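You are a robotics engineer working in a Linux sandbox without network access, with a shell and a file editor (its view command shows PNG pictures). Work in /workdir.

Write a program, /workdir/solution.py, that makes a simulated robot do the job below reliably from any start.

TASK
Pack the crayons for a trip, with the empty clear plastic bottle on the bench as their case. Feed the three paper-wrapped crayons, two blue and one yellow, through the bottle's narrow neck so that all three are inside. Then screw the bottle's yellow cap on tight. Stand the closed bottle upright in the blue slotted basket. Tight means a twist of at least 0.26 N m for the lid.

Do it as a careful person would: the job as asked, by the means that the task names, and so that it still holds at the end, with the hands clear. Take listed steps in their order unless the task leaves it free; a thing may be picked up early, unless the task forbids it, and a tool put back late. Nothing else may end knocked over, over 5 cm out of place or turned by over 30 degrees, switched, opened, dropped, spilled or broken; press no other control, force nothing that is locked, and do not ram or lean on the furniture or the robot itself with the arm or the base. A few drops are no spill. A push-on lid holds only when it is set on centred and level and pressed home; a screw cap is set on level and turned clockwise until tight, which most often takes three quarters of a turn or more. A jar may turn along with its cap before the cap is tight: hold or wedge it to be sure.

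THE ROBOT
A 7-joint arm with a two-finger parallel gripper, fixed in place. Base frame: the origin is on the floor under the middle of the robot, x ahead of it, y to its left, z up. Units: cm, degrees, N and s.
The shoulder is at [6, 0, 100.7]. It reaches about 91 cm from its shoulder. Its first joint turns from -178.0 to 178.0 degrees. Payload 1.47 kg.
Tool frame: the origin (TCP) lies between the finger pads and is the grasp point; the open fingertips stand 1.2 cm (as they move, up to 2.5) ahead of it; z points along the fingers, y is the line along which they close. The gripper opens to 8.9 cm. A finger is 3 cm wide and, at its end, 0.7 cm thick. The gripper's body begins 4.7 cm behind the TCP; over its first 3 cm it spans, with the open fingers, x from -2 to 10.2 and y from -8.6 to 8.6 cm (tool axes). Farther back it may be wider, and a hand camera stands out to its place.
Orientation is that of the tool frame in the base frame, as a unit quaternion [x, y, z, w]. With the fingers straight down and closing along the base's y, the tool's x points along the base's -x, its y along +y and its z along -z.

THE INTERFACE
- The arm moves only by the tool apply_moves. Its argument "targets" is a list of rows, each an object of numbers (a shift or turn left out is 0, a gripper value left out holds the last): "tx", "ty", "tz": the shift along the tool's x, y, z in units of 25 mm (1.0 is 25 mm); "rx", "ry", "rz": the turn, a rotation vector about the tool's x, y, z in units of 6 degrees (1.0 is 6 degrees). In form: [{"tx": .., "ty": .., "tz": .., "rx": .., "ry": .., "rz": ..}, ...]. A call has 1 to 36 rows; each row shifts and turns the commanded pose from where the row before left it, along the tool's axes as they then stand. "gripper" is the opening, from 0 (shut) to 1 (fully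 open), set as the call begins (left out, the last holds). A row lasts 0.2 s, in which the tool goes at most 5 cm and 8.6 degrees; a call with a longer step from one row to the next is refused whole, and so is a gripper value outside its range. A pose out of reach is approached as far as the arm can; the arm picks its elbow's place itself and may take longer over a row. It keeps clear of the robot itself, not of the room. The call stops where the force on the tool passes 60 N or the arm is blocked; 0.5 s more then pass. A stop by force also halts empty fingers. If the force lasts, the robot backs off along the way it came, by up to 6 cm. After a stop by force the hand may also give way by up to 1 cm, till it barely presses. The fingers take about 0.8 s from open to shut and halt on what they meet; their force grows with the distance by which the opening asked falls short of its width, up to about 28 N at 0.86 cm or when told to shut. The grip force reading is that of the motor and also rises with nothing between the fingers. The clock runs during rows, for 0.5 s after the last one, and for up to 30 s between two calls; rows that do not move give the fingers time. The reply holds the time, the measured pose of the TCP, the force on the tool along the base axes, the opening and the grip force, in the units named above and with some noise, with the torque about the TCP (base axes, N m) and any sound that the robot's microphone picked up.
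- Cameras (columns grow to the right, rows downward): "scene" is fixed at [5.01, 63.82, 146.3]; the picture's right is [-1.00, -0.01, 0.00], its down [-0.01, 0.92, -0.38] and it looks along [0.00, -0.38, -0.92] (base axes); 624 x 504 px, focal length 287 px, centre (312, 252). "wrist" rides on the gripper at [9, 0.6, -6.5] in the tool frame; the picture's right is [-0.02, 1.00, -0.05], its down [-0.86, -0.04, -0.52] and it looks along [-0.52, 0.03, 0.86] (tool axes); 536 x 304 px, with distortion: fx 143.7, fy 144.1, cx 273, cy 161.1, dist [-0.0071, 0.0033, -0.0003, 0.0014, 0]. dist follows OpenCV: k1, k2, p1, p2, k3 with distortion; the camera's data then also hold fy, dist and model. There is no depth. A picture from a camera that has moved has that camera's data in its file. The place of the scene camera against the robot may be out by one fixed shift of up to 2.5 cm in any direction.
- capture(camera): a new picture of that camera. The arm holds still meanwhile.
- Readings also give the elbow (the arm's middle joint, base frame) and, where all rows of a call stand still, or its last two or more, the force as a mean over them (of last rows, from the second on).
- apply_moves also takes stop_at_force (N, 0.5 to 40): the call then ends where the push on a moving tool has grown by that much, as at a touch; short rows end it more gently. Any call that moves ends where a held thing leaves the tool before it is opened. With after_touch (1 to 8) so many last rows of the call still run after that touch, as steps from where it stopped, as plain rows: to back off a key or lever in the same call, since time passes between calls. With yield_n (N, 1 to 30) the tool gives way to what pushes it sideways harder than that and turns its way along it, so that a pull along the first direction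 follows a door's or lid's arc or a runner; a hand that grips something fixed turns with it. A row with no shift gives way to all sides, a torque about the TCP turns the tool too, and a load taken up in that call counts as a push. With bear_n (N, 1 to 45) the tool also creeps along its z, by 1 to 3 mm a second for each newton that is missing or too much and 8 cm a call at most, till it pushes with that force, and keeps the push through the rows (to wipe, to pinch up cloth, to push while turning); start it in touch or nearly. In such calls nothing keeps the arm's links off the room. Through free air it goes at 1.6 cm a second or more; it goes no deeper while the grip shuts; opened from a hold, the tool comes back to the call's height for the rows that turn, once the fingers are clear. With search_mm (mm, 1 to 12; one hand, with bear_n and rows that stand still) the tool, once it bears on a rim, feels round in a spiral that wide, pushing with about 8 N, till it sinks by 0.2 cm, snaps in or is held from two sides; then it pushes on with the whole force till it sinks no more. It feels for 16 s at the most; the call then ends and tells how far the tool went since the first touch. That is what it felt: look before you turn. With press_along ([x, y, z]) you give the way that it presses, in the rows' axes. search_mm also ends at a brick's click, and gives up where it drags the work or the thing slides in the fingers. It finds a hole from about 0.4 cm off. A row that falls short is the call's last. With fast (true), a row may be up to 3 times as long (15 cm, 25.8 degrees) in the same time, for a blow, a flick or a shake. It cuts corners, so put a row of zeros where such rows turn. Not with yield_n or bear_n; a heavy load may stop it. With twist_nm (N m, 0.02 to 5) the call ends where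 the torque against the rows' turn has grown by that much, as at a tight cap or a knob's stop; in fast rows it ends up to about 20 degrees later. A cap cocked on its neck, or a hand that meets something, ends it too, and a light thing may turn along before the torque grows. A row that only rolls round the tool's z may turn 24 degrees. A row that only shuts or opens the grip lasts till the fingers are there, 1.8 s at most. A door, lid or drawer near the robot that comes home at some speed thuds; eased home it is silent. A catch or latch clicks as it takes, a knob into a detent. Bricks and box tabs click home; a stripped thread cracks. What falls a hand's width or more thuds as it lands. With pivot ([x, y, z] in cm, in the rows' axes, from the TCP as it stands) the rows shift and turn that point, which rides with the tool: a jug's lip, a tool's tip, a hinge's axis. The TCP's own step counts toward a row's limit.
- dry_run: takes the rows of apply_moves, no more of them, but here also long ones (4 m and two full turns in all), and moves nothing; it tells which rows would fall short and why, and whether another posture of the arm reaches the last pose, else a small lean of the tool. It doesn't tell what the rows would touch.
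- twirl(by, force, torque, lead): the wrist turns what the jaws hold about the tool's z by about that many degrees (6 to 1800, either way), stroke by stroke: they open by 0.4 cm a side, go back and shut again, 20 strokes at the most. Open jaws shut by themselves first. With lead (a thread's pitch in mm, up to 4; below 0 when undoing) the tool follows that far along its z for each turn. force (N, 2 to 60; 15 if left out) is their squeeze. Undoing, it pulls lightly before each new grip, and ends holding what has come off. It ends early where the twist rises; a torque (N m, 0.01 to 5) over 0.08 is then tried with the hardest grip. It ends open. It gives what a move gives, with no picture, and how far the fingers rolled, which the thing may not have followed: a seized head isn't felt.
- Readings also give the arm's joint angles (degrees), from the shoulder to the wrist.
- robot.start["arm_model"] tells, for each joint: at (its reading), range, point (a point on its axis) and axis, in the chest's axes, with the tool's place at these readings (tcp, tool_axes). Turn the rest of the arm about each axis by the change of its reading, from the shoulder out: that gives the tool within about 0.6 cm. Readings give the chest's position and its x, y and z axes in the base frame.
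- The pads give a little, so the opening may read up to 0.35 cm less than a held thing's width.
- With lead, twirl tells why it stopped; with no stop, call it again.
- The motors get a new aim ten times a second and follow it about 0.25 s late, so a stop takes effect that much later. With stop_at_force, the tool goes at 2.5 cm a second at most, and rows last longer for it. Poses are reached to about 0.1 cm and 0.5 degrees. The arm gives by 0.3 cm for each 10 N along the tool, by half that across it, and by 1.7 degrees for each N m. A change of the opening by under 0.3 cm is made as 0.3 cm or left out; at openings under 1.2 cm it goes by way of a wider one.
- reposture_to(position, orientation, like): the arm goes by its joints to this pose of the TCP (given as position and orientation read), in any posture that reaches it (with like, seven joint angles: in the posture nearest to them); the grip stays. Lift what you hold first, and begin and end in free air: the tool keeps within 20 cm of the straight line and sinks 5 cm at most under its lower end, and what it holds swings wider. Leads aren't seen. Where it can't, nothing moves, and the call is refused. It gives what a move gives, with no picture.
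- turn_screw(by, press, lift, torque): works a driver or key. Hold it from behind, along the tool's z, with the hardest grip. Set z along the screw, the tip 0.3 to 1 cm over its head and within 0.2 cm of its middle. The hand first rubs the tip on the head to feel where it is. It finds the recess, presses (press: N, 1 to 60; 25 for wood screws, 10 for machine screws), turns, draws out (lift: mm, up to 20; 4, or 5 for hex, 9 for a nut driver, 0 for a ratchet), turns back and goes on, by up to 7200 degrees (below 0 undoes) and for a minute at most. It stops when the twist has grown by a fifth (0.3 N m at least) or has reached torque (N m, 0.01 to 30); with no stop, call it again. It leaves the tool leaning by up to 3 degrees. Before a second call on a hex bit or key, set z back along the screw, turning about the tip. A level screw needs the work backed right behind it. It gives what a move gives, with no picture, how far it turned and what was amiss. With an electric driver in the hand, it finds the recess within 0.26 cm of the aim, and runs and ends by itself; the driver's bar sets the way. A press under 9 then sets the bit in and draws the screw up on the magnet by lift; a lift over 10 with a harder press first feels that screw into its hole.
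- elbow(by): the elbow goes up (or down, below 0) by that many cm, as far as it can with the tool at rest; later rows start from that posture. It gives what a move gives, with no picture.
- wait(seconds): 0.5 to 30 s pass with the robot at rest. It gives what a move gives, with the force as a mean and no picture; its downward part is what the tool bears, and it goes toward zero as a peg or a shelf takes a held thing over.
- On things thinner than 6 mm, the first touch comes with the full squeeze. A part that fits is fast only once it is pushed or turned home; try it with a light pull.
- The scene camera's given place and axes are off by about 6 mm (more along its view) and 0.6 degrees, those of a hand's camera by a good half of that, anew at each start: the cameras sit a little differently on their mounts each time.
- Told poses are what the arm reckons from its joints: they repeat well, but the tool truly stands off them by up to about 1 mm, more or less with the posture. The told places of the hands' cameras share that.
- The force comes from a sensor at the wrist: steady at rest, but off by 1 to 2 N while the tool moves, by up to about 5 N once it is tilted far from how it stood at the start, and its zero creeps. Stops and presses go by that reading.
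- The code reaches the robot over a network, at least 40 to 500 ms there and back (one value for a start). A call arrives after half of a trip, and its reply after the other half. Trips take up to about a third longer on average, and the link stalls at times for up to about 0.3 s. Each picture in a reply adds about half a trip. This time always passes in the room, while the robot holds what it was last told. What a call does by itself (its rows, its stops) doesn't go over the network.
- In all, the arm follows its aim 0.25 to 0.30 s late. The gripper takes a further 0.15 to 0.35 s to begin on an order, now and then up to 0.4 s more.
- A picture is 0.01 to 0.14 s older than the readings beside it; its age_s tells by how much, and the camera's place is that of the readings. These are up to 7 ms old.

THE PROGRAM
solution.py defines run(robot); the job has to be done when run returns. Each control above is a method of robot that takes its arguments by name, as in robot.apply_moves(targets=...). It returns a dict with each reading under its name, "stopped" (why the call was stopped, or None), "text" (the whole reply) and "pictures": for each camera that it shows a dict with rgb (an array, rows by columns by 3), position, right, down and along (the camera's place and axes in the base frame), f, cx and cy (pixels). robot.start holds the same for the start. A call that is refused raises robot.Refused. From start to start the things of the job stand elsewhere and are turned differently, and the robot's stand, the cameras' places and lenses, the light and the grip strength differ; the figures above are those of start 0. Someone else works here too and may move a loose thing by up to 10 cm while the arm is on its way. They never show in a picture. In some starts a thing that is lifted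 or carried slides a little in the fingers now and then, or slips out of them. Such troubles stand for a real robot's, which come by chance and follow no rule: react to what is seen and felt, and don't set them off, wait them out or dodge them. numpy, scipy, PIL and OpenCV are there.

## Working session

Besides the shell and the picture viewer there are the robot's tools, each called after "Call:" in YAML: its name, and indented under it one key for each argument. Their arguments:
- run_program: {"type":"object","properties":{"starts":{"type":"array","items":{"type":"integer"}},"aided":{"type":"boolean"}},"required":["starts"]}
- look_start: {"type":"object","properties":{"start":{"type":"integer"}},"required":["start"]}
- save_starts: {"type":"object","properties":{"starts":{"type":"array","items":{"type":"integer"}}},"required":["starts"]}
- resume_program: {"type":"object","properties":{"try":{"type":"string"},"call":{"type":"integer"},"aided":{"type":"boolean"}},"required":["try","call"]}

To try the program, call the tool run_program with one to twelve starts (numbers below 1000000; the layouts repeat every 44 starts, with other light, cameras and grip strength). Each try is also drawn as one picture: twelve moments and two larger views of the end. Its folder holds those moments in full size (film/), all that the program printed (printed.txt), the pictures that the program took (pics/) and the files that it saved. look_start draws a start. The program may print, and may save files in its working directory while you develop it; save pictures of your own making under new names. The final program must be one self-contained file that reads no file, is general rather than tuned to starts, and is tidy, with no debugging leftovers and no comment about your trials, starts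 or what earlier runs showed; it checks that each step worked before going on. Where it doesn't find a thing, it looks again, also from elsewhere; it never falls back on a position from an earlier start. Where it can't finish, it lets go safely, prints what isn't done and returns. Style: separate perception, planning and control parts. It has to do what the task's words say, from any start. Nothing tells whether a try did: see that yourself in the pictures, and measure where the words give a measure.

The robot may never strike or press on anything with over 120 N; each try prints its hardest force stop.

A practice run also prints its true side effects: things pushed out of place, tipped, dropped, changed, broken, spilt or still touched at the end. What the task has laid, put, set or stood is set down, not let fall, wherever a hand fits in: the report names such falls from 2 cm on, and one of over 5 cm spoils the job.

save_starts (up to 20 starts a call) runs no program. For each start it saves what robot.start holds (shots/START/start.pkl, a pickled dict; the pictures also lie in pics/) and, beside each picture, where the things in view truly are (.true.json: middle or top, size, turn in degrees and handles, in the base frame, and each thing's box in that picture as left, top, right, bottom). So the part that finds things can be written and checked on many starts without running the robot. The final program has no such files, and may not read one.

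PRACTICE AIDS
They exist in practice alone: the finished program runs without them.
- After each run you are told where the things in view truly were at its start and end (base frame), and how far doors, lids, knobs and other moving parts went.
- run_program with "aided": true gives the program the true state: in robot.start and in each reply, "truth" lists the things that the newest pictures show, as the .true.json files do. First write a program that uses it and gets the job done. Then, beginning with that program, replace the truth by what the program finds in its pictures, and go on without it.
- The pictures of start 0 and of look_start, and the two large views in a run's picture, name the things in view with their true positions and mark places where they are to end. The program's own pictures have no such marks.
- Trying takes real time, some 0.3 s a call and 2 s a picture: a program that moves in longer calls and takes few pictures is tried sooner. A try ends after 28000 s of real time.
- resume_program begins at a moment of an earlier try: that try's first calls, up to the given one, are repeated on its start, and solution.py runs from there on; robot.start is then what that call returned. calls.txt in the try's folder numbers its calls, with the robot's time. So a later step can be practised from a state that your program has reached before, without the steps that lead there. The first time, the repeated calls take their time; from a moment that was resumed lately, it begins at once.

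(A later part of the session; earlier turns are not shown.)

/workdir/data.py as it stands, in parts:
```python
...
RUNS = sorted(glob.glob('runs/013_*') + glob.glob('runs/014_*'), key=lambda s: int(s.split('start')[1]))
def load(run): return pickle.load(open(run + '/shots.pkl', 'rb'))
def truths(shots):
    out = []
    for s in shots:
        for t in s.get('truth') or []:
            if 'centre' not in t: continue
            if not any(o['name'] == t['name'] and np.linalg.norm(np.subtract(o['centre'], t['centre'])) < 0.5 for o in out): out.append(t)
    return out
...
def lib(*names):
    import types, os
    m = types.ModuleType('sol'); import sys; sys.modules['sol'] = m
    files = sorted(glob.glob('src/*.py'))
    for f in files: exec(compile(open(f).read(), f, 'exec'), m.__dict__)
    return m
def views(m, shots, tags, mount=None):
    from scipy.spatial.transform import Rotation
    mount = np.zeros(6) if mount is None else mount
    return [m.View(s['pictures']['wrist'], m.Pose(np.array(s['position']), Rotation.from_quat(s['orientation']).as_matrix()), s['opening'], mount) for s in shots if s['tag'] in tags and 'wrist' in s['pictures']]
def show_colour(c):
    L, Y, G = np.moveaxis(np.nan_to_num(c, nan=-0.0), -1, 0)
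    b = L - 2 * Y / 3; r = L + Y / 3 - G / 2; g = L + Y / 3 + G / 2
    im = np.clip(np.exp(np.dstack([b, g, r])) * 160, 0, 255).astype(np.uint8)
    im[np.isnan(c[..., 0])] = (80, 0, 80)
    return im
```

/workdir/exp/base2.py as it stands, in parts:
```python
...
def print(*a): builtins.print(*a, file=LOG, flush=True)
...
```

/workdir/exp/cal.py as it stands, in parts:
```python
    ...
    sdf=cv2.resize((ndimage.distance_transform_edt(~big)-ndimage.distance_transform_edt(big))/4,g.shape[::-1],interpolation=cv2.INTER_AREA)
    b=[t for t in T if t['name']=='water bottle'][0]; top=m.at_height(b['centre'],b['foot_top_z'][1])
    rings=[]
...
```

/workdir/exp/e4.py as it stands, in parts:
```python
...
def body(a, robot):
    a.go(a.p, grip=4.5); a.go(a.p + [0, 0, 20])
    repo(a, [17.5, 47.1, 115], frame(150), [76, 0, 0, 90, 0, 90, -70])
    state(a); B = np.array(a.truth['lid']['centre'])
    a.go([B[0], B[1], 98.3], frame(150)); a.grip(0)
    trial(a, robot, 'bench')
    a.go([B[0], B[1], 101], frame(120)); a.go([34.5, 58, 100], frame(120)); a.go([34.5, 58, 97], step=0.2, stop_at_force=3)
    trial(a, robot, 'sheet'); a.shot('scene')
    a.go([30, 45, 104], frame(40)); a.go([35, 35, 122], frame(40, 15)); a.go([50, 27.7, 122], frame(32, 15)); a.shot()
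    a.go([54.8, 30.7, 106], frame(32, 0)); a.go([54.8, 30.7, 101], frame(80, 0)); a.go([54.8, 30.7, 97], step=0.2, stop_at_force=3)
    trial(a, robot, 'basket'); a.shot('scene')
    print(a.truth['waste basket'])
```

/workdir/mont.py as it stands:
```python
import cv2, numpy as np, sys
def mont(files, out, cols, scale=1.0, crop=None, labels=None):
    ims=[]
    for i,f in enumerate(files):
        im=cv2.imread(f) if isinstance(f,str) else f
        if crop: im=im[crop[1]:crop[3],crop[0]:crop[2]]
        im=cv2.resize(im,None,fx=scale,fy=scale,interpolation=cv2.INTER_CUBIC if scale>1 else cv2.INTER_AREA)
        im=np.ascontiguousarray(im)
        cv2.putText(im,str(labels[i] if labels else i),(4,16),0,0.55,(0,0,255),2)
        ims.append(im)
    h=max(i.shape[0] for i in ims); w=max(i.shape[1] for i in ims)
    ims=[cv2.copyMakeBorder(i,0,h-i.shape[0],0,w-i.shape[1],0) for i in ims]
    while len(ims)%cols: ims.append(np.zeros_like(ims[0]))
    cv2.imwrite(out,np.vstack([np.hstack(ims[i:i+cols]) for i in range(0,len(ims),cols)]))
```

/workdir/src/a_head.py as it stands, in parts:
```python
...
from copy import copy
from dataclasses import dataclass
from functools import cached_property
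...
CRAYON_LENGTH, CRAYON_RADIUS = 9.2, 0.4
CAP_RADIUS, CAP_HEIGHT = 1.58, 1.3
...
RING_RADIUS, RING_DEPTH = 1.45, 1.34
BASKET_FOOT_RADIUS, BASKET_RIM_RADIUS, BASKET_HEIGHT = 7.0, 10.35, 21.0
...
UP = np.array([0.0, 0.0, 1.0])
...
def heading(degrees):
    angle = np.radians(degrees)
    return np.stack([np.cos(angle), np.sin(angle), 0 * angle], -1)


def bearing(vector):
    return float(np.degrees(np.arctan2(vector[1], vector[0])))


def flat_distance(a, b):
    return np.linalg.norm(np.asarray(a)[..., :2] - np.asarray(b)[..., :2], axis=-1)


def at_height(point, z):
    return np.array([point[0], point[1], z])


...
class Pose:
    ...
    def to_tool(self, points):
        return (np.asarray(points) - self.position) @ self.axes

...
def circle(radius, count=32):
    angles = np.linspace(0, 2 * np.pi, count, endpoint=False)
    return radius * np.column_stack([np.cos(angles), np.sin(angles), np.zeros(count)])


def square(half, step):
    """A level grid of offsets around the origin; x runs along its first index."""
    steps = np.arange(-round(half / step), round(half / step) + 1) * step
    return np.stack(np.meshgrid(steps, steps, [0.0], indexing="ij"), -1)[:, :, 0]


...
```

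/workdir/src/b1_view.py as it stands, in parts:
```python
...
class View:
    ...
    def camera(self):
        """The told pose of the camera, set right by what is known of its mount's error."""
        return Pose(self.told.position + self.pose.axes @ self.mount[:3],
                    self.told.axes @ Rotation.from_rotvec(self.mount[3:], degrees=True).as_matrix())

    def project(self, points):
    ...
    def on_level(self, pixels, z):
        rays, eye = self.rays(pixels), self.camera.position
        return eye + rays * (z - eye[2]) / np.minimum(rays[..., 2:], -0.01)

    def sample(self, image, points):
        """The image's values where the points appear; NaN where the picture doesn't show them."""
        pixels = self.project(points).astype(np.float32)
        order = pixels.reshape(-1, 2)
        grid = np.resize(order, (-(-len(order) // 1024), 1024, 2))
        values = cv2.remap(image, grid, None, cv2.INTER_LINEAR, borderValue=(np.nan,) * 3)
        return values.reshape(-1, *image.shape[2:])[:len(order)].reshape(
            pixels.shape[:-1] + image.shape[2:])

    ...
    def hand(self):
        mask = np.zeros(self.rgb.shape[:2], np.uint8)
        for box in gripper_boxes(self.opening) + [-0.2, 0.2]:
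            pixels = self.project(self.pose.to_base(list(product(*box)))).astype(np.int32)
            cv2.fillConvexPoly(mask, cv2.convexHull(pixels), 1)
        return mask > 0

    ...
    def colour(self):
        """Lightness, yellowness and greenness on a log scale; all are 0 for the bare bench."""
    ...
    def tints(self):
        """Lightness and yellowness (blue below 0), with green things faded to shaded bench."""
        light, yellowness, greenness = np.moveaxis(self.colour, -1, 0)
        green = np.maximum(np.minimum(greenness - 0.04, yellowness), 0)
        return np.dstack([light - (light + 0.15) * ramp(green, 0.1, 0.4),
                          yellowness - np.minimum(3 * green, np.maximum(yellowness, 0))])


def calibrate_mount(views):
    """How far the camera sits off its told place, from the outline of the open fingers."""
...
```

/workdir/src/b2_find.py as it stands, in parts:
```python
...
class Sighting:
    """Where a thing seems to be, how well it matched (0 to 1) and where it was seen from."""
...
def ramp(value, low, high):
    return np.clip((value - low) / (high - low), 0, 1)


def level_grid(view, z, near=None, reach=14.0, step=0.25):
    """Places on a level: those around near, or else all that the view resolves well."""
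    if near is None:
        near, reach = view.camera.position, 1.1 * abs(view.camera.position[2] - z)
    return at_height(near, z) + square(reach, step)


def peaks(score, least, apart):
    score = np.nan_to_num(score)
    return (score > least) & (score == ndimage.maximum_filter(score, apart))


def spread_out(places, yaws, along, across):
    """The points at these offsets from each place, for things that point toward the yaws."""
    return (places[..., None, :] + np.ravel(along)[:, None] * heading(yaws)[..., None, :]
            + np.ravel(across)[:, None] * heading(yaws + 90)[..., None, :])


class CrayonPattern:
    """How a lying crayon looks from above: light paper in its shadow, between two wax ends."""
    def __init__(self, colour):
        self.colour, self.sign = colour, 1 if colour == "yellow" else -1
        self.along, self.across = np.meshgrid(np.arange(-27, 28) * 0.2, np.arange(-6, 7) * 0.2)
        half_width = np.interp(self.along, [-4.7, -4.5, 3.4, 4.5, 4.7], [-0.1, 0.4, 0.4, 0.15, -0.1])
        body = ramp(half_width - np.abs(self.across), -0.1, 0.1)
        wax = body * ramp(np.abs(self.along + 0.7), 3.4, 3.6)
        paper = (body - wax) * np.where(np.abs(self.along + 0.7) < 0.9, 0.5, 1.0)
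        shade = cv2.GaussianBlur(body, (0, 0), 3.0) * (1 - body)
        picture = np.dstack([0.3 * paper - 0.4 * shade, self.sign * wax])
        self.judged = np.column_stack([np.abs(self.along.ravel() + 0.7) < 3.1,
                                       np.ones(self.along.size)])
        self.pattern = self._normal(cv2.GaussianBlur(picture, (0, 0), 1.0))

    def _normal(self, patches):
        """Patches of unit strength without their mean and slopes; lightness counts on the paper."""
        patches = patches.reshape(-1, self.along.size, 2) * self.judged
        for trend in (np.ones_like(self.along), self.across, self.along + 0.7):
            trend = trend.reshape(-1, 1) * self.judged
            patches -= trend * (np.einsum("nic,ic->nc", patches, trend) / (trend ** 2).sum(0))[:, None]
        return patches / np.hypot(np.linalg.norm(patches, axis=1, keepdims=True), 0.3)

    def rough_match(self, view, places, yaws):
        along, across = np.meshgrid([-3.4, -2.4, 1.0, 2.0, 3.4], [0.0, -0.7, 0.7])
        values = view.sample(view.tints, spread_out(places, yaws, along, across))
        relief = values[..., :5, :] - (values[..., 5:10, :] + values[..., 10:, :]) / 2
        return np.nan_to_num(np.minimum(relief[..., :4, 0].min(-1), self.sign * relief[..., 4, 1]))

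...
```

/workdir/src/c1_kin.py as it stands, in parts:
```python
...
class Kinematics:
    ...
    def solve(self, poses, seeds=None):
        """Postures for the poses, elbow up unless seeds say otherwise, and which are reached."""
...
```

```bash
cd /workdir && python3 - <<'E'
s=open('src/b2_find.py').read()
i=s.index('    def rough_match'); 
s=s[:i]+'''    def _hint(self, view, places, yaws):
        """A quick test: whether the paper would be lighter than the bench beside it."""
        along, across = np.meshgrid([-3.5, -2.9, -2.3, 0.8, 1.4, 2.0], [0.0, -0.75, 0.75])
        light = view.sample(view.tints, spread_out(places, yaws, along, across))[..., 0]
        middle, left, right = np.moveaxis(light.reshape(*light.shape[:-1], 3, 2, 3).mean(-1), -2, 0)
        return np.nan_to_num((middle - (left + right) / 2).min(-1), nan=-1)

    def match(self, view, places, yaws):
        patches = view.sample(view.tints, spread_out(places, yaws, self.along, self.across))
        likeness = np.nan_to_num((self._normal(patches) * self.pattern).sum(1))
        return np.sqrt(np.maximum(likeness, 0).prod(-1))

    def refine(self, view, place, yaw):
        trials = np.array([*product((0, -1, 1), repeat=3), (0, 0, 0)])
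        for step in (0.3, 0.3, 0.15, 0.1, 0.05, 0.03):
            places = place + step * (trials[:, :1] * heading(yaw)
                                     + trials[:, 1:2] * heading(yaw + 90) / 2)
            yaws = np.append(yaw + 10 * step * trials[:-1, 2], yaw + 180) % 360
            scores = self.match(view, places, yaws)
            place, yaw = places[scores.argmax()], yaws[scores.argmax()]
        return Sighting(place, scores.max(), view.camera.position, yaw, self.colour)

    def find(self, view, grid, open_to_view):
        tint = np.nan_to_num(self.sign * view.sample(view.tints, grid)[..., 1])
        spots = ndimage.white_tophat(cv2.GaussianBlur(tint, (0, 0), 1.2), 9)
        tips, turns = grid[peaks(spots, 0.06, 5) & open_to_view], np.arange(0.0, 360.0, 3.0)
        hints = self._hint(view, tips[:, None] - 3.4 * heading(turns), turns[None])
        best = hints == ndimage.maximum_filter1d(hints, 15, mode="wrap")
        tip, way = np.nonzero(best & (hints > 0))
        places, yaws = tips[tip] - 3.4 * heading(turns[way]), turns[way]
        likely = self.match(view, places, yaws) > 0.3
        return [self.refine(view, place, yaw) for place, yaw in zip(places[likely], yaws[likely])]


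CRAYON_PATTERNS = CrayonPattern("yellow"), CrayonPattern("blue")


@dataclass
class Cone:
    """An upright round thing: the middle of its foot, its radius there and on top, its height."""
    foot: np.ndarray
    foot_radius: float
    top_radius: float
    height: float

    def outline(self, view):
        rims = np.vstack([circle(self.foot_radius), circle(self.top_radius) + self.height * UP])
        pixels = view.project(self.foot + rims)
        ahead = view.camera.to_tool(self.foot + rims)[:, 2] > 0.01
        return cv2.convexHull(pixels[ahead if ahead.any() else slice(1)].astype(np.float32))

    def mask(self, view):
        corners = np.round(self.outline(view) * 16).astype(np.int32)
        return cv2.fillConvexPoly(np.zeros(view.hand.shape, np.float32), corners, 1.0, shift=4)

    def distance(self, points):
        rise = points[..., 2] - self.foot[2]
        radius = np.interp(rise, [0, self.height], [self.foot_radius, self.top_radius])
        beside, above = flat_distance(points, self.foot) - radius, rise - self.height
        return np.where((beside > 0) & (above > 0), np.hypot(beside, above), np.maximum(beside, above))


def find_crayons(view, bench, near=None, screens=()):
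    """The crayons that lie on the bench and aren't behind one of the screens."""
    grid = level_grid(view, bench + CRAYON_RADIUS, near)
    open_to_view = np.ones(grid.shape[:2], bool)
    for screen in screens:
        open_to_view &= view.sample(screen.mask(view), grid) < 0.5
    found = [seen for pattern in CRAYON_PATTERNS for seen in pattern.find(view, grid, open_to_view)]
    found = sorted((seen for seen in found if seen.score > 0.55), key=lambda seen: -seen.score)
    return [seen for index, seen in enumerate(found)
            if all(crayon_distance(better, seen.place + 3.4 * heading(seen.yaw)) > 0.15
                   for better in found[:index])]


def crayon_distance(crayon, points):
    offsets, way = points - crayon.place, heading(crayon.yaw)
    along = np.clip(offsets @ way, -CRAYON_LENGTH / 2, CRAYON_LENGTH / 2)
    return np.linalg.norm(offsets - along[..., None] * way, axis=-1) - CRAYON_RADIUS


def ring_match(view, places):
    """How well the yellow ring on the bottle's neck matches at these places."""
    offsets = square(2.4, 0.15).reshape(-1, 3)
    offsets = offsets[flat_distance(offsets, 0 * UP) < 2.4]
    pattern = np.exp(-((flat_distance(offsets, 0 * UP) - RING_RADIUS) / 0.3) ** 2)
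    pattern = (pattern - pattern.mean()) / np.linalg.norm(pattern - pattern.mean())
    nearer = 0.19 * heading(bearing(view.camera.position - places.mean(0)))
    tint = np.clip(view.sample(view.tints[..., 1], places[:, None] + nearer + offsets), -0.03, 0.5)
    tint -= tint.mean(1, keepdims=True)
    return np.nan_to_num(tint @ pattern / np.hypot(np.linalg.norm(tint, axis=1), 0.7))


def find_rings(view, height, near=None):
    """The places at this height where the ring on the bottle's neck shows."""
    grid = level_grid(view, height, near, step=0.2)
    tint = np.clip(np.nan_to_num(view.sample(view.tints[..., 1], grid)), 0, 0.3)
    radii = flat_distance(square(2.4, 0.2), 0 * UP)
    pattern = np.exp(-((radii - RING_RADIUS) / 0.3) ** 2)
    response = cv2.filter2D(tint, -1, (pattern - pattern.mean()) / pattern.sum())
    found = []
    for place in grid[peaks(response, 0.03, 11)]:
        for step in (0.15, 0.05, 0.02):
            trials = place + square(2 * step, step).reshape(-1, 3)
            scores = ring_match(view, trials)
            place = trials[scores.argmax()]
        found.append(Sighting(place, scores.max(), view.camera.position))
    return sorted((seen for seen in found if seen.score > 0.5), key=lambda seen: -seen.score)


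def find_caps(view, level, near=None):
    """The yellow patches that have the outline of the cap, were it standing on this level."""
    yellowness = np.nan_to_num(view.tints[..., 1])
    strength = view.rgb[..., :2].mean(2) * (1 - np.exp(-np.maximum(yellowness, 0)))
    patches, _ = ndimage.label(yellowness > 0.55)
    found = []
    for label, (rows, columns) in enumerate(ndimage.find_objects(patches), 1):
        top, left = max(rows.start - 5, 0), max(columns.start - 5, 0)
        window = np.s_[top:rows.stop + 5, left:columns.stop + 5]
        core = patches[window] == label
        if not 20 < core.sum() < 6000:
            continue
        share = strength[window] / np.median(strength[window][core])
        share = cv2.resize(share * ndimage.binary_dilation(core, iterations=3), None, fx=4, fy=4)
        pixels = (np.argwhere(share > 0.45)[:, ::-1] - 1.5) / 4 + [left, top]
        middle = view.on_level(pixels.mean(0), level + CAP_HEIGHT / 2)
        place = middle
        for _ in range(2):
            outline = Cone(at_height(place, level), CAP_RADIUS, CAP_RADIUS, CAP_HEIGHT).outline(view)
            corners = np.round(((outline - [left, top]) * 4 + 1.5)).astype(np.int32)
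            drawn = cv2.fillConvexPoly(np.zeros(share.shape, np.uint8), corners, 1) > 0
            if drawn.any():
                centre = (np.argwhere(drawn).mean(0)[::-1] - 1.5) / 4 + [left, top]
                place = place + middle - view.on_level(centre, middle[2])
        overlap = (drawn & (share > 0.45)).sum() / (drawn | (share > 0.45)).sum()
        hue = np.median(view.colour[window][core][:, 2]) / np.median(yellowness[window][core])
        if near is None or flat_distance(place, near) < SEARCH_REACH:
            found.append(Sighting(place, overlap * ramp(hue, -0.75, -0.4), view.camera.position))
    return sorted((seen for seen in found if seen.score > 0.7), key=lambda seen: -seen.score)


def basket_at(place, bench, scale=1.0):
    return Cone(at_height(place, bench), scale * BASKET_FOOT_RADIUS, scale * BASKET_RIM_RADIUS,
                scale * BASKET_HEIGHT)


def find_basket(views, bench, near=None):
    """The cone whose outline best covers the blue of the views, or None."""
    blues = []
    for view in views:
        _, yellowness, greenness = np.moveaxis(np.nan_to_num(view.colour), -1, 0)
        blue = ramp(cv2.blur(np.minimum(-yellowness, greenness + 0.03), (3, 3)), 0.07, 0.17)
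        blues.append(np.where(view.hand, np.nan, ndimage.grey_closing(blue, 7) - 0.5))
    if near is None:
        grid = square(120.0, 1.5) + (bench + 0.8 * BASKET_HEIGHT) * UP
        votes = np.nansum([view.sample(blue, grid) for view, blue in zip(views, blues)], 0)
        near = grid.reshape(-1, 3)[ndimage.uniform_filter(votes, 9).argmax()]
    sums = [np.nan_to_num(blue).astype(np.float32).ravel() for blue in blues]

    def cover(guess):
        masks = [basket_at(guess, bench, guess[2] / 20).mask(view).ravel() for view in views]
        return [np.array([mask @ weights for mask, weights in zip(masks, image)]).sum()
                for image in (sums, map(np.abs, sums))]

    first = np.array([near[0], near[1], 20.0])
    best = optimize.minimize(lambda guess: -cover(guess)[0], first, method="Nelder-Mead", options={
        "initial_simplex": np.vstack([first, first + 2 * np.eye(3)]), "xatol": 0.15, "fatol": 50}).x
    gain, area = cover(best)
    if gain < 0.6 * area or area < 1000 or abs(best[2] / 20 - 1) > 0.2:
        return None
    return basket_at(best, bench, best[2] / 20)


def agree(one, other):
    """Whether two sightings from different places can be of the same thing."""
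    return (flat_distance(one.place, other.place) < 2.2 and one.colour == other.colour
            and abs((one.yaw - other.yaw + 90) % 180 - 90) < 8)


def merge(sightings):
    """Joins what several views show into one sighting each, where their rays cross."""
    groups = []
    for seen in sorted(sightings, key=lambda seen: -seen.score):
        matching = [group for group in groups if agree(seen, group[0])
                    and all(np.any(seen.eye != member.eye) for member in group)]
        if matching:
            min(matching, key=lambda group: flat_distance(seen.place, group[0].place)).append(seen)
        else:
            groups.append([seen])
    merged = []
    for group in groups:
        best = group[0]
        normal, right = 0.002 * np.eye(3), 0.002 * best.place
        for seen in group:
            ray = (seen.place - seen.eye) / np.linalg.norm(seen.place - seen.eye)
            weight = (seen.score / best.score) ** 4 * (np.eye(3) - np.outer(ray, ray))
            normal, right = normal + weight, right + weight @ seen.place
        score = np.average([*(seen.score for seen in group), 0.4, 0.4][:3], weights=[3, 2, 1])
        merged.append(replace(best, place=np.linalg.solve(normal, right), score=score))
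    return sorted(merged, key=lambda seen: -seen.score)


'''
s=s.replace("reach=14.0","reach=SEARCH_REACH")
open('src/b2_find.py','w').write(s)
s=open('src/a_head.py').read()
s=s.replace("import dataclass","import dataclass, replace").replace("UP = np","SEARCH_REACH = 14.0\nUP = np")
open('src/a_head.py','w').write(s)
s=open('src/b1_view.py').read()
s=s.replace("(-(-len(order) // 1024), 1024, 2)","(len(order) // 1024 + 1, 1024, 2)")
open('src/b1_view.py','w').write(s)
E
cat > exp/t_all.py <<'E'
import sys,time; sys.path.insert(0,'.')
from data import *
m=lib()
def rep(name,found,true,t0):
    out=[]
    for s in found[:len(true)+2]:
        d=min((s.place-t for t in true),key=np.linalg.norm)
        out.append('%.2f%s'%(s.score,d if np.linalg.norm(d[:2])<1.5 else ' X'))
    print('   ',name,'%.1fs'%(time.time()-t0),' '.join(out))
for r in RUNS:
    S=load(r); T=truths(S); mount=m.calibrate_mount(views(m,S,('survey',))); V=views(m,S,('survey',),mount)
    g=lambda n:[np.array(t['centre']) for t in T if t['name']==n]
    bench=g('crayon')[0][2]-0.4; t0=time.time()
    b=m.find_basket(V,76.0); print(r[9:],bench.round(1),'basket %.1fs'%(time.time()-t0),b and (min((b.foot-t for t in g('waste basket')),key=np.linalg.norm)[:2],b.height+76-bench))
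    t0=time.time(); caps=m.merge([s for v in V for s in m.find_caps(v,76.0)]); rep('cap',caps,g('lid'),t0)
    est=caps[0].place[2]-0.65
    t0=time.time(); rep('crayon',m.merge([s for v in V for s in m.find_crayons(v,est,screens=[b])]),g('crayon'),t0)
    ring=[m.at_height(g('water bottle')[0],bench+21.3-1.34)]
    t0=time.time(); rep('ring',m.merge([s for v in V for s in m.find_rings(v,est+19.96)]),ring,t0)
    N=views(m,S,('neck',),mount); t0=time.time(); F=[m.find_rings(v,est+19.96,ring[0]) for v in N]; rep('near %s'%np.array([f[0].score if f else 0 for f in F]),m.merge(sum(F,[])),ring,t0)
E
python3 exp/t_all.py
```

```text
start0 75.9 basket 0.3s (array([-0.02,  0.25]), np.float64(20.696282877077053))
    cap 0.1s 0.88[-0.08 -0.03 -0.03]
    crayon 6.5s 0.93[-0.21 -0.17  0.19] 0.89[-0.28 -0.01 -0.08] 0.76[-0.05  0.12  0.38] 0.57 X 0.54 X
    ring 0.6s 0.87[-0.01  0.11  0.08]
    near [0.86 0.84 0.84 0.78 0.8 ] 0.2s 0.85[-0.1   0.09  0.07]
start2 76.5 basket 0.3s (array([0.21, 0.07]), np.float64(20.244385933559414))
    cap 0.1s 0.93[ 0.04 -0.07  0.08]
    crayon 8.0s 0.88[-0.02 -0.2   0.02] 0.87[-0.01 -0.03  0.17] 0.85[ 0.04  0.06 -0.42] 0.56 X 0.55 X
    ring 0.5s 0.84[0.09 0.05 0.  ]
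    near [0.83 0.77 0.76 0.8  0.74] 0.2s 0.81[ 0.01  0.04 -0.03]
start5 76.4 basket 0.3s (array([ 0.05, -0.17]), np.float64(20.61209913332901))
    cap 0.1s 0.88[ 0.06 -0.17 -0.01]
    crayon 10.3s 0.92[ 0.06  0.05 -0.07] 0.91[-0.   -0.02  0.04] 0.85[ 0.04 -0.17  0.05] 0.52 X 0.51 X
    ring 0.9s 0.56[-0.08  0.06  0.04]
    near [0.83 0.81 0.82 0.8  0.78] 0.1s 0.82[-0.01 -0.02 -0.02]
start9 75.4 basket 0.2s (array([-0.04, -0.14]), np.float64(20.985162807798545))
    cap 0.1s 0.86[-0.18 -0.1   0.09]
    crayon 4.9s 0.87[-0.26 -0.24  0.16] 0.82[-0.12 -0.16  0.02] 0.56 X 0.56 X 0.55[-0.15 -0.08  0.14]
    ring 0.5s 0.88[-0.06  0.05 -0.  ]
    near [0.88 0.83 0.84 0.82 0.8 ] 0.2s 0.86[-0.08  0.   -0.  ]
start12 75.6 basket 0.2s (array([0.11, 0.08]), np.float64(20.991366363650982))
    cap 0.1s 0.84[-0.02  0.03  0.11]
    crayon 6.6s 0.91[-0.15  0.05  0.04] 0.86[ 0.06  0.13 -0.02] 0.85[-0.04  0.    0.26] 0.55 X 0.53 X
    ring 0.5s 0.85[0.01 0.05 0.04]
    near [0.84 0.79 0.82 0.81 0.79] 0.2s 0.83[-0.   -0.04  0.05]
start13 77.0 basket 0.2s (array([0.2, 0.1]), np.float64(20.01996921315059))
    cap 0.1s 0.90[ 0.2   0.03 -0.15]
    crayon 5.6s 0.94[0.15 0.01 0.2 ] 0.91[0.23 0.19 0.01] 0.83[ 0.06  0.2  -0.45] 0.55 X 0.53 X
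    ring 0.5s 0.86[0.15 0.02 0.09]
    near [0.86 0.82 0.72 0.85 0.81] 0.2s 0.85[-0.02  0.05  0.04]
start16 76.8 basket 0.3s (array([ 0.01, -0.03]), np.float64(20.511579155387054))
    cap 0.1s 0.93[-0.04  0.   -0.03] 0.60 X 0.60 X 0.59 X
    crayon 7.0s 0.85[-0.15  0.13  0.14] 0.83[-0.09  0.27  0.21] 0.82[0.13 0.14 0.16] 0.53 X 0.52 X
    ring 0.8s 0.83[0.04 0.05 0.08]
    near [0.84 0.78 0.77 0.79 0.77] 0.2s 0.81[-0.01  0.04  0.04]
start17 75.6 basket 0.3s (array([0.13, 0.04]), np.float64(20.98980433012298))
    cap 0.1s 0.85[ 0.02  0.05 -0.1 ]
    crayon 4.7s 0.86[-0.19 -0.09  0.  ] 0.86[ 0.01 -0.14  0.27] 0.82[-0.04  0.16  0.26] 0.53 X 0.50 X
    ring 0.5s 0.74[0.01 0.08 0.13]
    near [0.84 0.82 0.82 0.82 0.78] 0.2s 0.83[-0.02  0.    0.04]
start22 76.2 basket 0.3s (array([0.1 , 0.23]), np.float64(20.49698817633646))
    cap 0.1s 0.87[ 0.1   0.01 -0.02]
    crayon 6.0s 0.88[-0.12 -0.07  0.06] 0.86[-0.06 -0.1   0.04] 0.70[-0.09 -0.3  -0.34] 0.53 X 0.50 X
    ring 0.4s 0.74[0.03 0.04 0.09] 0.46 X
    near [0.83 0.74 0.83 0.78] 0.1s 0.82[-0.06 -0.06 -0.09]
start23 76.3 basket 0.2s (array([0.08, 0.14]), np.float64(20.598584626967195))
    cap 0.1s 0.93[-0.    0.22 -0.19]
    crayon 7.6s 0.93[-0.07  0.16  0.01] 0.92[-0.07  0.1   0.  ] 0.92[ 0.05  0.14 -0.03] 0.59 X 0.56 X
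    ring 0.5s 0.61[ 0.27  0.2  -0.14]
    near [0.88 0.83 0.84 0.79 0.75] 0.2s 0.86[-0.08 -0.03  0.07]
start30 75.2 basket 0.3s (array([-0.05,  0.08]), np.float64(21.0186959617767))
    cap 0.1s 0.86[-0.02 -0.01 -0.08]
    crayon 5.3s 0.94[ 0.02 -0.11  0.08] 0.93[-0.04 -0.14  0.12] 0.92[ 0.07 -0.13  0.18] 0.53 X 0.52 X
    ring 0.6s 0.60[-0.03 -0.08 -0.03]
    near [0.86 0.8  0.85 0.83 0.8 ] 0.2s 0.85[-0.    0.    0.13]
start36 76.3 basket 0.3s (array([0.17, 0.06]), np.float64(20.573548912180556))
    cap 0.1s 0.90[-0.01 -0.03 -0.07] 0.67 X 0.58 X
    crayon 5.1s 0.94[-0.13  0.05 -0.08] 0.88[-0.02 -0.13  0.07] 0.80[-0.2  -0.1   0.02] 0.54 X 0.54 X
    ring 0.5s 0.78[-0.06 -0.02  0.03] 0.45 X
    near [0.84 0.8  0.83 0.82 0.77] 0.2s 0.83[-0.13 -0.05 -0.02]
start37 75.0 basket 0.2s (array([0.04, 0.29]), np.float64(21.208774566907366))
    cap 0.1s 0.83[ 0.06  0.3  -0.04] 0.58 X
    crayon 4.4s 0.94[-0.02  0.13  0.03] 0.91[-0.01  0.24  0.05] 0.80[0.02 0.31 0.06] 0.56 X 0.53 X
    ring 0.5s 0.75[0.03 0.09 0.21]
    near [0.87 0.81 0.84 0.81 0.82] 0.1s 0.85[-0.08 -0.    0.02]
start39 75.1 basket 0.2s (array([-0.14,  0.04]), np.float64(21.07942948306885))
    cap 0.1s 0.86[-0.05 -0.03 -0.02]
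    crayon 5.6s 0.91[-0.16 -0.03  0.13] 0.89[-0.16  0.07  0.17] 0.89[-0.11 -0.11  0.09] 0.55 X 0.55 X
    ring 0.6s 0.84[0.06 0.   0.02]
    near [0.85 0.8  0.76 0.82 0.77] 0.2s 0.83[ 0.03 -0.06 -0.02]
```

```bash
cd /workdir && cat > exp/t_c2.py <<'E'
import sys,time; sys.path.insert(0,'.')
from data import *
from mont import mont
m=lib(); out=[]; allp={'blue':[],'yellow':[]}
for r in RUNS:
    S=load(r); T=truths(S); mount=m.calibrate_mount(views(m,S,('survey',))); V=views(m,S,('survey',),mount)
    for t in T:
        if t['name']!='crayon': continue
        c=np.array(t['centre'])
        for v in V:
            if m.flat_distance(v.camera.position,c)>40: continue
            s,p=max(((p.refine(v,c,t['yaw']),p) for p in m.CRAYON_PATTERNS),key=lambda a:a[0].score)
            if s.score==0: continue
            raw=v.sample(v.tints,m.spread_out(s.place[None],np.array([s.yaw]),p.along,p.across))
            lk=(p._normal(raw)*p.pattern).sum(1)[0]
            u,w=np.meshgrid(np.arange(-7,7,0.2),np.arange(-3,3,0.2))
            if s.score>0.55: out.append((s.score,show_colour(v.sample(v.colour,s.place+u[...,None]*m.heading(s.yaw)+w[...,None]*m.heading(s.yaw+90))),'%s %s'%(r[14:],lk)))
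            if s.score>0.75: allp[p.colour].append(raw.reshape(*p.along.shape,2))
out.sort(key=lambda a:a[0]); print(len(out)); mont([f[1] for f in out[:36]],'tmp/m.png',6,3.3,labels=[f[2] for f in out[:36]])
np.set_printoptions(linewidth=250)
for k,a in allp.items():
    a=np.median([x-np.median(x,(0,1)) for x in a],0); print(k); print((100*a[6:,::2,0]).astype(int)); print((100*a[6:11,::2,1]).astype(int))
E
python3 exp/t_c2.py
```

```text
176
blue
[[  6   3 -18  -2  24  25  25  24  25  23  13   9  12  12  20  26  25  25  25  26  20 -30 -47 -43 -37  -9   6   8]
 [  7   3 -21  -8  17  18  18  17  18  17   9   6  11  11  15  19  18  18  18  18  14 -29 -41 -34 -26  -5   6   8]
 [  7   4 -14 -10   5   5   3   3   3   4   0  -1   0   0   1   3   3   3   3   4   2 -24 -22 -13  -7   0   6   8]
 [  8   4  -4  -6  -2  -3  -5  -6  -5  -6  -7  -8  -6  -7  -6  -6  -7  -6  -6  -6  -6 -12  -8  -3   0   3   6   8]
 [  8   5   1  -1  -4  -5  -6  -7  -7  -8  -7  -8  -7  -8  -8  -8  -9  -9  -8  -8  -6  -6  -4  -1   0   4   6   8]
 [  9   6   4   0  -2  -3  -5  -5  -5  -5  -5  -5  -5  -6  -5  -6  -6  -6  -5  -5  -5  -3  -2   0   2   4   6   8]
 [  8   7   5   2   0   0  -2  -3  -3  -3  -2  -2  -3  -3  -3  -3  -3  -4  -3  -2  -2   0   0   1   3   5   7   8]]
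[[  0  -2  -9  -7  -1   1   1   1   0   0   1   1   0   1   1   0   1   1   1   0  -3 -17 -26 -22 -14  -5  -1   0]
 [  0  -2  -7  -6   0   1   1   1   1   1   1   1   1   1   1   1   1   1   1   0  -2 -14 -21 -18 -11  -4  -1   0]
 [  0  -1  -5  -4   0   2   2   2   2   1   1   1   1   2   1   2   2   2   1   1  -1  -8 -12 -10  -6  -2  -1   0]
 [  0  -1  -3  -2   0   2   2   2   2   2   1   1   1   2   2   2   2   2   1   1   0  -4  -5  -4  -3  -1   0   0]
 [  0   0  -1  -1   0   1   1   1   1   1   1   0   0   1   1   1   1   1   0   0   0  -1  -2  -1  -1   0   0   0]]
yellow
[[  3   0  -2   7  20  21  23  22  22  21  10   4   5   8  15  22  24  23  24  24  20  -1  -8 -10  -9  -2   4   6]
 [  3   0  -3   4  17  18  17  18  18  15   5   2   1   3   9  15  16  17  16  16  14  -6 -14 -14  -9  -1   4   6]
 [  3   1  -4  -2   5   4   4   4   4   3  -1  -4  -5  -2   0   2   3   4   3   3   0 -11 -13 -10  -5   0   5   6]
 [  4   2  -2  -4  -1  -3  -4  -5  -6  -5  -7  -7  -7  -6  -6  -6  -5  -5  -4  -5  -6  -7  -6  -4   0   2   5   7]
 [  5   3   1  -1  -3  -4  -6  -6  -8  -6  -6  -6  -5  -4  -4  -6  -6  -4  -5  -4  -4  -5  -2   0   2   3   5   7]
 [  5   3   2   0  -1  -2  -4  -4  -4  -5  -5  -5  -4  -3  -3  -4  -4  -3  -2  -2  -2  -2   0   0   4   4   6   7]
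 [  5   4   3   1   0  -1  -2  -2  -2  -2  -2  -2  -1  -1  -1  -1  -1  -1   0   0   0   0   2   3   4   5   7   7]]
[[-1  2 15 13  2  0  0  0  0  0  0  0  0  0  0  0  0  0  0  0  6 25 33 29 21  8  0 -2]
 [-1  2 13 12  2  0  0  0  0  0  0  0  0  0  1  1  1  1  1  1  7 23 32 27 18  7  0 -1]
 [-1  0 11 10  3  1  1  1  1  1  1  1  0  1  1  1  2  1  2  2  6 17 20 16 10  3  0 -1]
 [-1  0  5  6  1  1  1  1  2  1  0  1  0  1  1  1  1  2  1  2  3  9  9  6  3  0 -1 -1]
 [-1 -1  0  2  0  0  0  0  0  0  0  0  0  0  0  0  0  0  0  0  1  2  2  1  0  0 -1 -1]]
```

View /workdir/tmp/m.png

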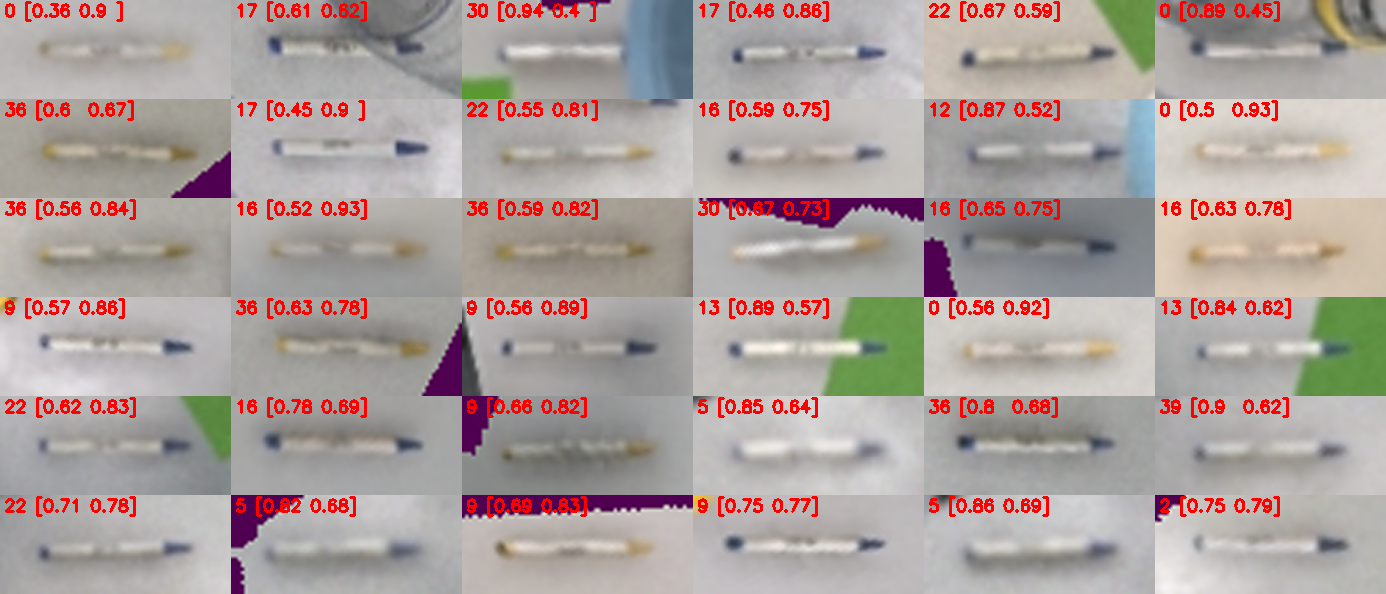

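```bash
cd /workdir && python3 - <<'E'
s=open('src/b2_find.py').read()
s=s.replace('''        likely = self.match(view, places, yaws) > 0.3
        return [self.refine(view, place, yaw) for place, yaw in zip(places[likely], yaws[likely])]''','''        scores = self.match(view, places, yaws)
        return [self.refine(view, places[index], yaws[index])
                for index in np.argsort(-scores)[:8] if scores[index] > 0.3]''')
s=s.replace('''        likeness = np.nan_to_num((self._normal(patches) * self.pattern).sum(1))
        return np.sqrt(np.maximum(likeness, 0).prod(-1))''','''        shown = np.isfinite(patches)
        mean = np.nansum(patches, 1, keepdims=True) / np.maximum(shown.sum(1, keepdims=True), 1)
        likeness = (self._normal(np.where(shown, patches, mean)) * self.pattern).sum(1)
        return np.sqrt(np.maximum(likeness, 0).prod(-1)) * (shown.mean((1, 2)) > 0.8)''')
s=s.replace("< 0.9, 0.5, 1.0)","< 0.9, 0.4, 1.0)").replace("best & (hints > 0))","best & (hints > 0) & (hints > 0.4 * hints.max(1, keepdims=True)))")
s=s.replace("spots = ndimage.white_tophat(cv2.GaussianBlur(tint, (0, 0), 1.2), 9)","""tint = cv2.GaussianBlur(tint, (0, 0), 1.2)
        around = np.abs(flat_distance(square(6, 1), 0 * UP) - 5.5) < 0.5
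        spots = tint - ndimage.percentile_filter(tint, 75, footprint=around & (np.indices(around.shape).sum(0) % 2 == 0))""").replace("peaks(spots, 0.06, 5)","peaks(spots, 0.06, 7)")
open('src/b2_find.py','w').write(s)
E
cat > src/b3_map.py <<'E'
class ClutterMap:
    """Where things stand on the bench: the space through which no view shows bare bench."""
    STEP = 1.25

    def __init__(self, views, bench):
        middle = np.mean([view.camera.position for view in views], 0)
        ground = at_height(middle, bench + self.STEP) + square(75.0, self.STEP)
        points = ground[:, :, None] + np.arange(21)[:, None] * self.STEP * UP
        looks, bare = np.zeros((2, *points.shape[:3]))
        for view in views:
            values = view.sample(self._bare(view), points)
            looks += np.isfinite(values)
            bare += values > 0.5
        filled = (looks > 1) & (bare < 0.2 * looks)
        filled = ndimage.binary_propagation(filled & (points[..., 2] < bench + 3), mask=filled)
        self.filled, self.looks = filled, looks
        self.corner = points[0, 0, 0]
        filled = np.pad(filled, ((0, 0), (0, 0), (0, 6)))
        self.distances = (ndimage.distance_transform_edt(~filled) - 0.5) * self.STEP

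    @staticmethod
    def _bare(view):
        light, yellowness, greenness = np.moveaxis(cv2.blur(view.colour, (3, 3)), -1, 0)
        rough = cv2.blur(np.abs(light - cv2.blur(light, (7, 7))), (5, 5))
        bare = ((np.abs(greenness + 0.6 * yellowness) < 0.1) & (np.abs(yellowness) < 0.4)
                & (light > -0.7) & (rough < 0.035))
        return np.where(np.isnan(rough), np.nan, bare).astype(np.float32)

    def distance(self, points):
        indices = np.moveaxis((points - self.corner) / self.STEP, -1, 0)
        return ndimage.map_coordinates(self.distances, indices, order=1, mode="nearest")


E
cat > exp/t_map.py <<'E'
import sys,time; sys.path.insert(0,'.')
from data import *
from mont import mont
m=lib(); ims=[]; lab=[]
for r in RUNS[:12]:
    S=load(r); T=truths(S); mount=m.calibrate_mount(views(m,S,('survey',))); V=views(m,S,('survey',),mount)
    bench=[t for t in T if t['name']=='crayon'][0]['foot_top_z'][0]; t0=time.time()
    M=m.ClutterMap(V,bench); print(time.time()-t0,end=' ')
    h=(M.filled*np.arange(1,22)).max(2)*M.STEP
    im=cv2.applyColorMap((h*9).astype(np.uint8),cv2.COLORMAP_TURBO); im[h==0]=230; im[(h==0)&(M.looks[:,:,16]<2)]=170
    im=cv2.resize(im,None,fx=3,fy=3,interpolation=cv2.INTER_NEAREST)
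    for t in T:
        if 'size' not in t: continue
        p=((np.array(t['centre'])-M.corner)[[1,0]]/M.STEP+0.5)*3
        if t['name']=='crayon':
            d=m.heading(t['yaw'])[[1,0]]*4.6*3/M.STEP; cv2.line(im,tuple((p-d).astype(int)),tuple((p+d).astype(int)),(255,0,255),2)
        else: cv2.circle(im,tuple(p.astype(int)),int(t['size'][0]/2*3/M.STEP),(0,0,0),1)
    ims.append(im[::-1,::-1]); lab.append(r[14:])
mont(ims,'tmp/m.png',4,labels=lab)
E
python3 exp/t_map.py; python3 exp/t_all.py | grep crayon
```

```text
0.39702939987182617 0.33651161193847656 0.3444957733154297 0.332578182220459 0.3360137939453125 0.32352304458618164 0.347667932510376 0.30510878562927246 0.30916857719421387 0.30721163749694824 0.317885160446167 0.3598184585571289     crayon 4.3s 0.92[-0.21 -0.17  0.19] 0.89[-0.28 -0.01 -0.08] 0.76[-0.05  0.13  0.37] 0.57 X 0.53 X
    crayon 3.4s 0.90[-0.11 -0.11  0.14] 0.87[-0.01 -0.03  0.17] 0.85[ 0.05  0.07 -0.44] 0.56 X 0.52 X
    crayon 4.5s 0.92[ 0.05  0.05 -0.07] 0.91[-0.01 -0.02  0.05] 0.85[ 0.03 -0.14  0.05] 0.52 X 0.51 X
    crayon 3.2s 0.87[-0.26 -0.25  0.17] 0.82[-0.12 -0.16  0.03] 0.76[ 0.   -0.07  0.44] 0.56 X 0.56 X
    crayon 3.7s 0.91[-0.09 -0.07  0.15] 0.87[0.13 0.02 0.11] 0.86[-0.04  0.02  0.24] 0.54 X 0.53 X
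    crayon 3.5s 0.94[0.15 0.01 0.21] 0.91[ 0.23  0.11 -0.01] 0.83[ 0.05  0.2  -0.45] 0.53 X 0.51 X
    crayon 4.1s 0.86[-0.14  0.14  0.15] 0.84[-0.13  0.23  0.18] 0.83[0.13 0.14 0.16] 0.53 X 0.52 X
    crayon 3.1s 0.88[-0.05  0.09  0.21] 0.86[-0.19 -0.09  0.  ] 0.86[-0.02 -0.14  0.26] 0.53 X 0.53 X
    crayon 3.4s 0.89[-0.12 -0.07  0.04] 0.87[-0.06 -0.1   0.04] 0.77[-0.11 -0.14 -0.33] 0.53 X 0.51 X
    crayon 3.6s 0.92[-0.08  0.16  0.02] 0.92[-0.07  0.1   0.01] 0.92[ 0.04  0.13 -0.02] 0.59 X 0.55 X
    crayon 3.4s 0.93[ 0.02 -0.14  0.13] 0.93[-0.04 -0.14  0.11] 0.92[ 0.08 -0.14  0.19] 0.53 X 0.53 X
    crayon 3.3s 0.93[-0.12  0.05 -0.09] 0.88[-0.01 -0.13  0.09] 0.83[-0.01 -0.08  0.19] 0.56 X 0.54 X
    crayon 3.0s 0.94[-0.02  0.14  0.04] 0.92[-0.02  0.25  0.03] 0.80[0.02 0.31 0.07] 0.56 X 0.53 X
    crayon 3.7s 0.91[-0.14 -0.02  0.12] 0.89[-0.16  0.07  0.18] 0.89[-0.22 -0.04 -0.09] 0.55 X 0.55 X
```

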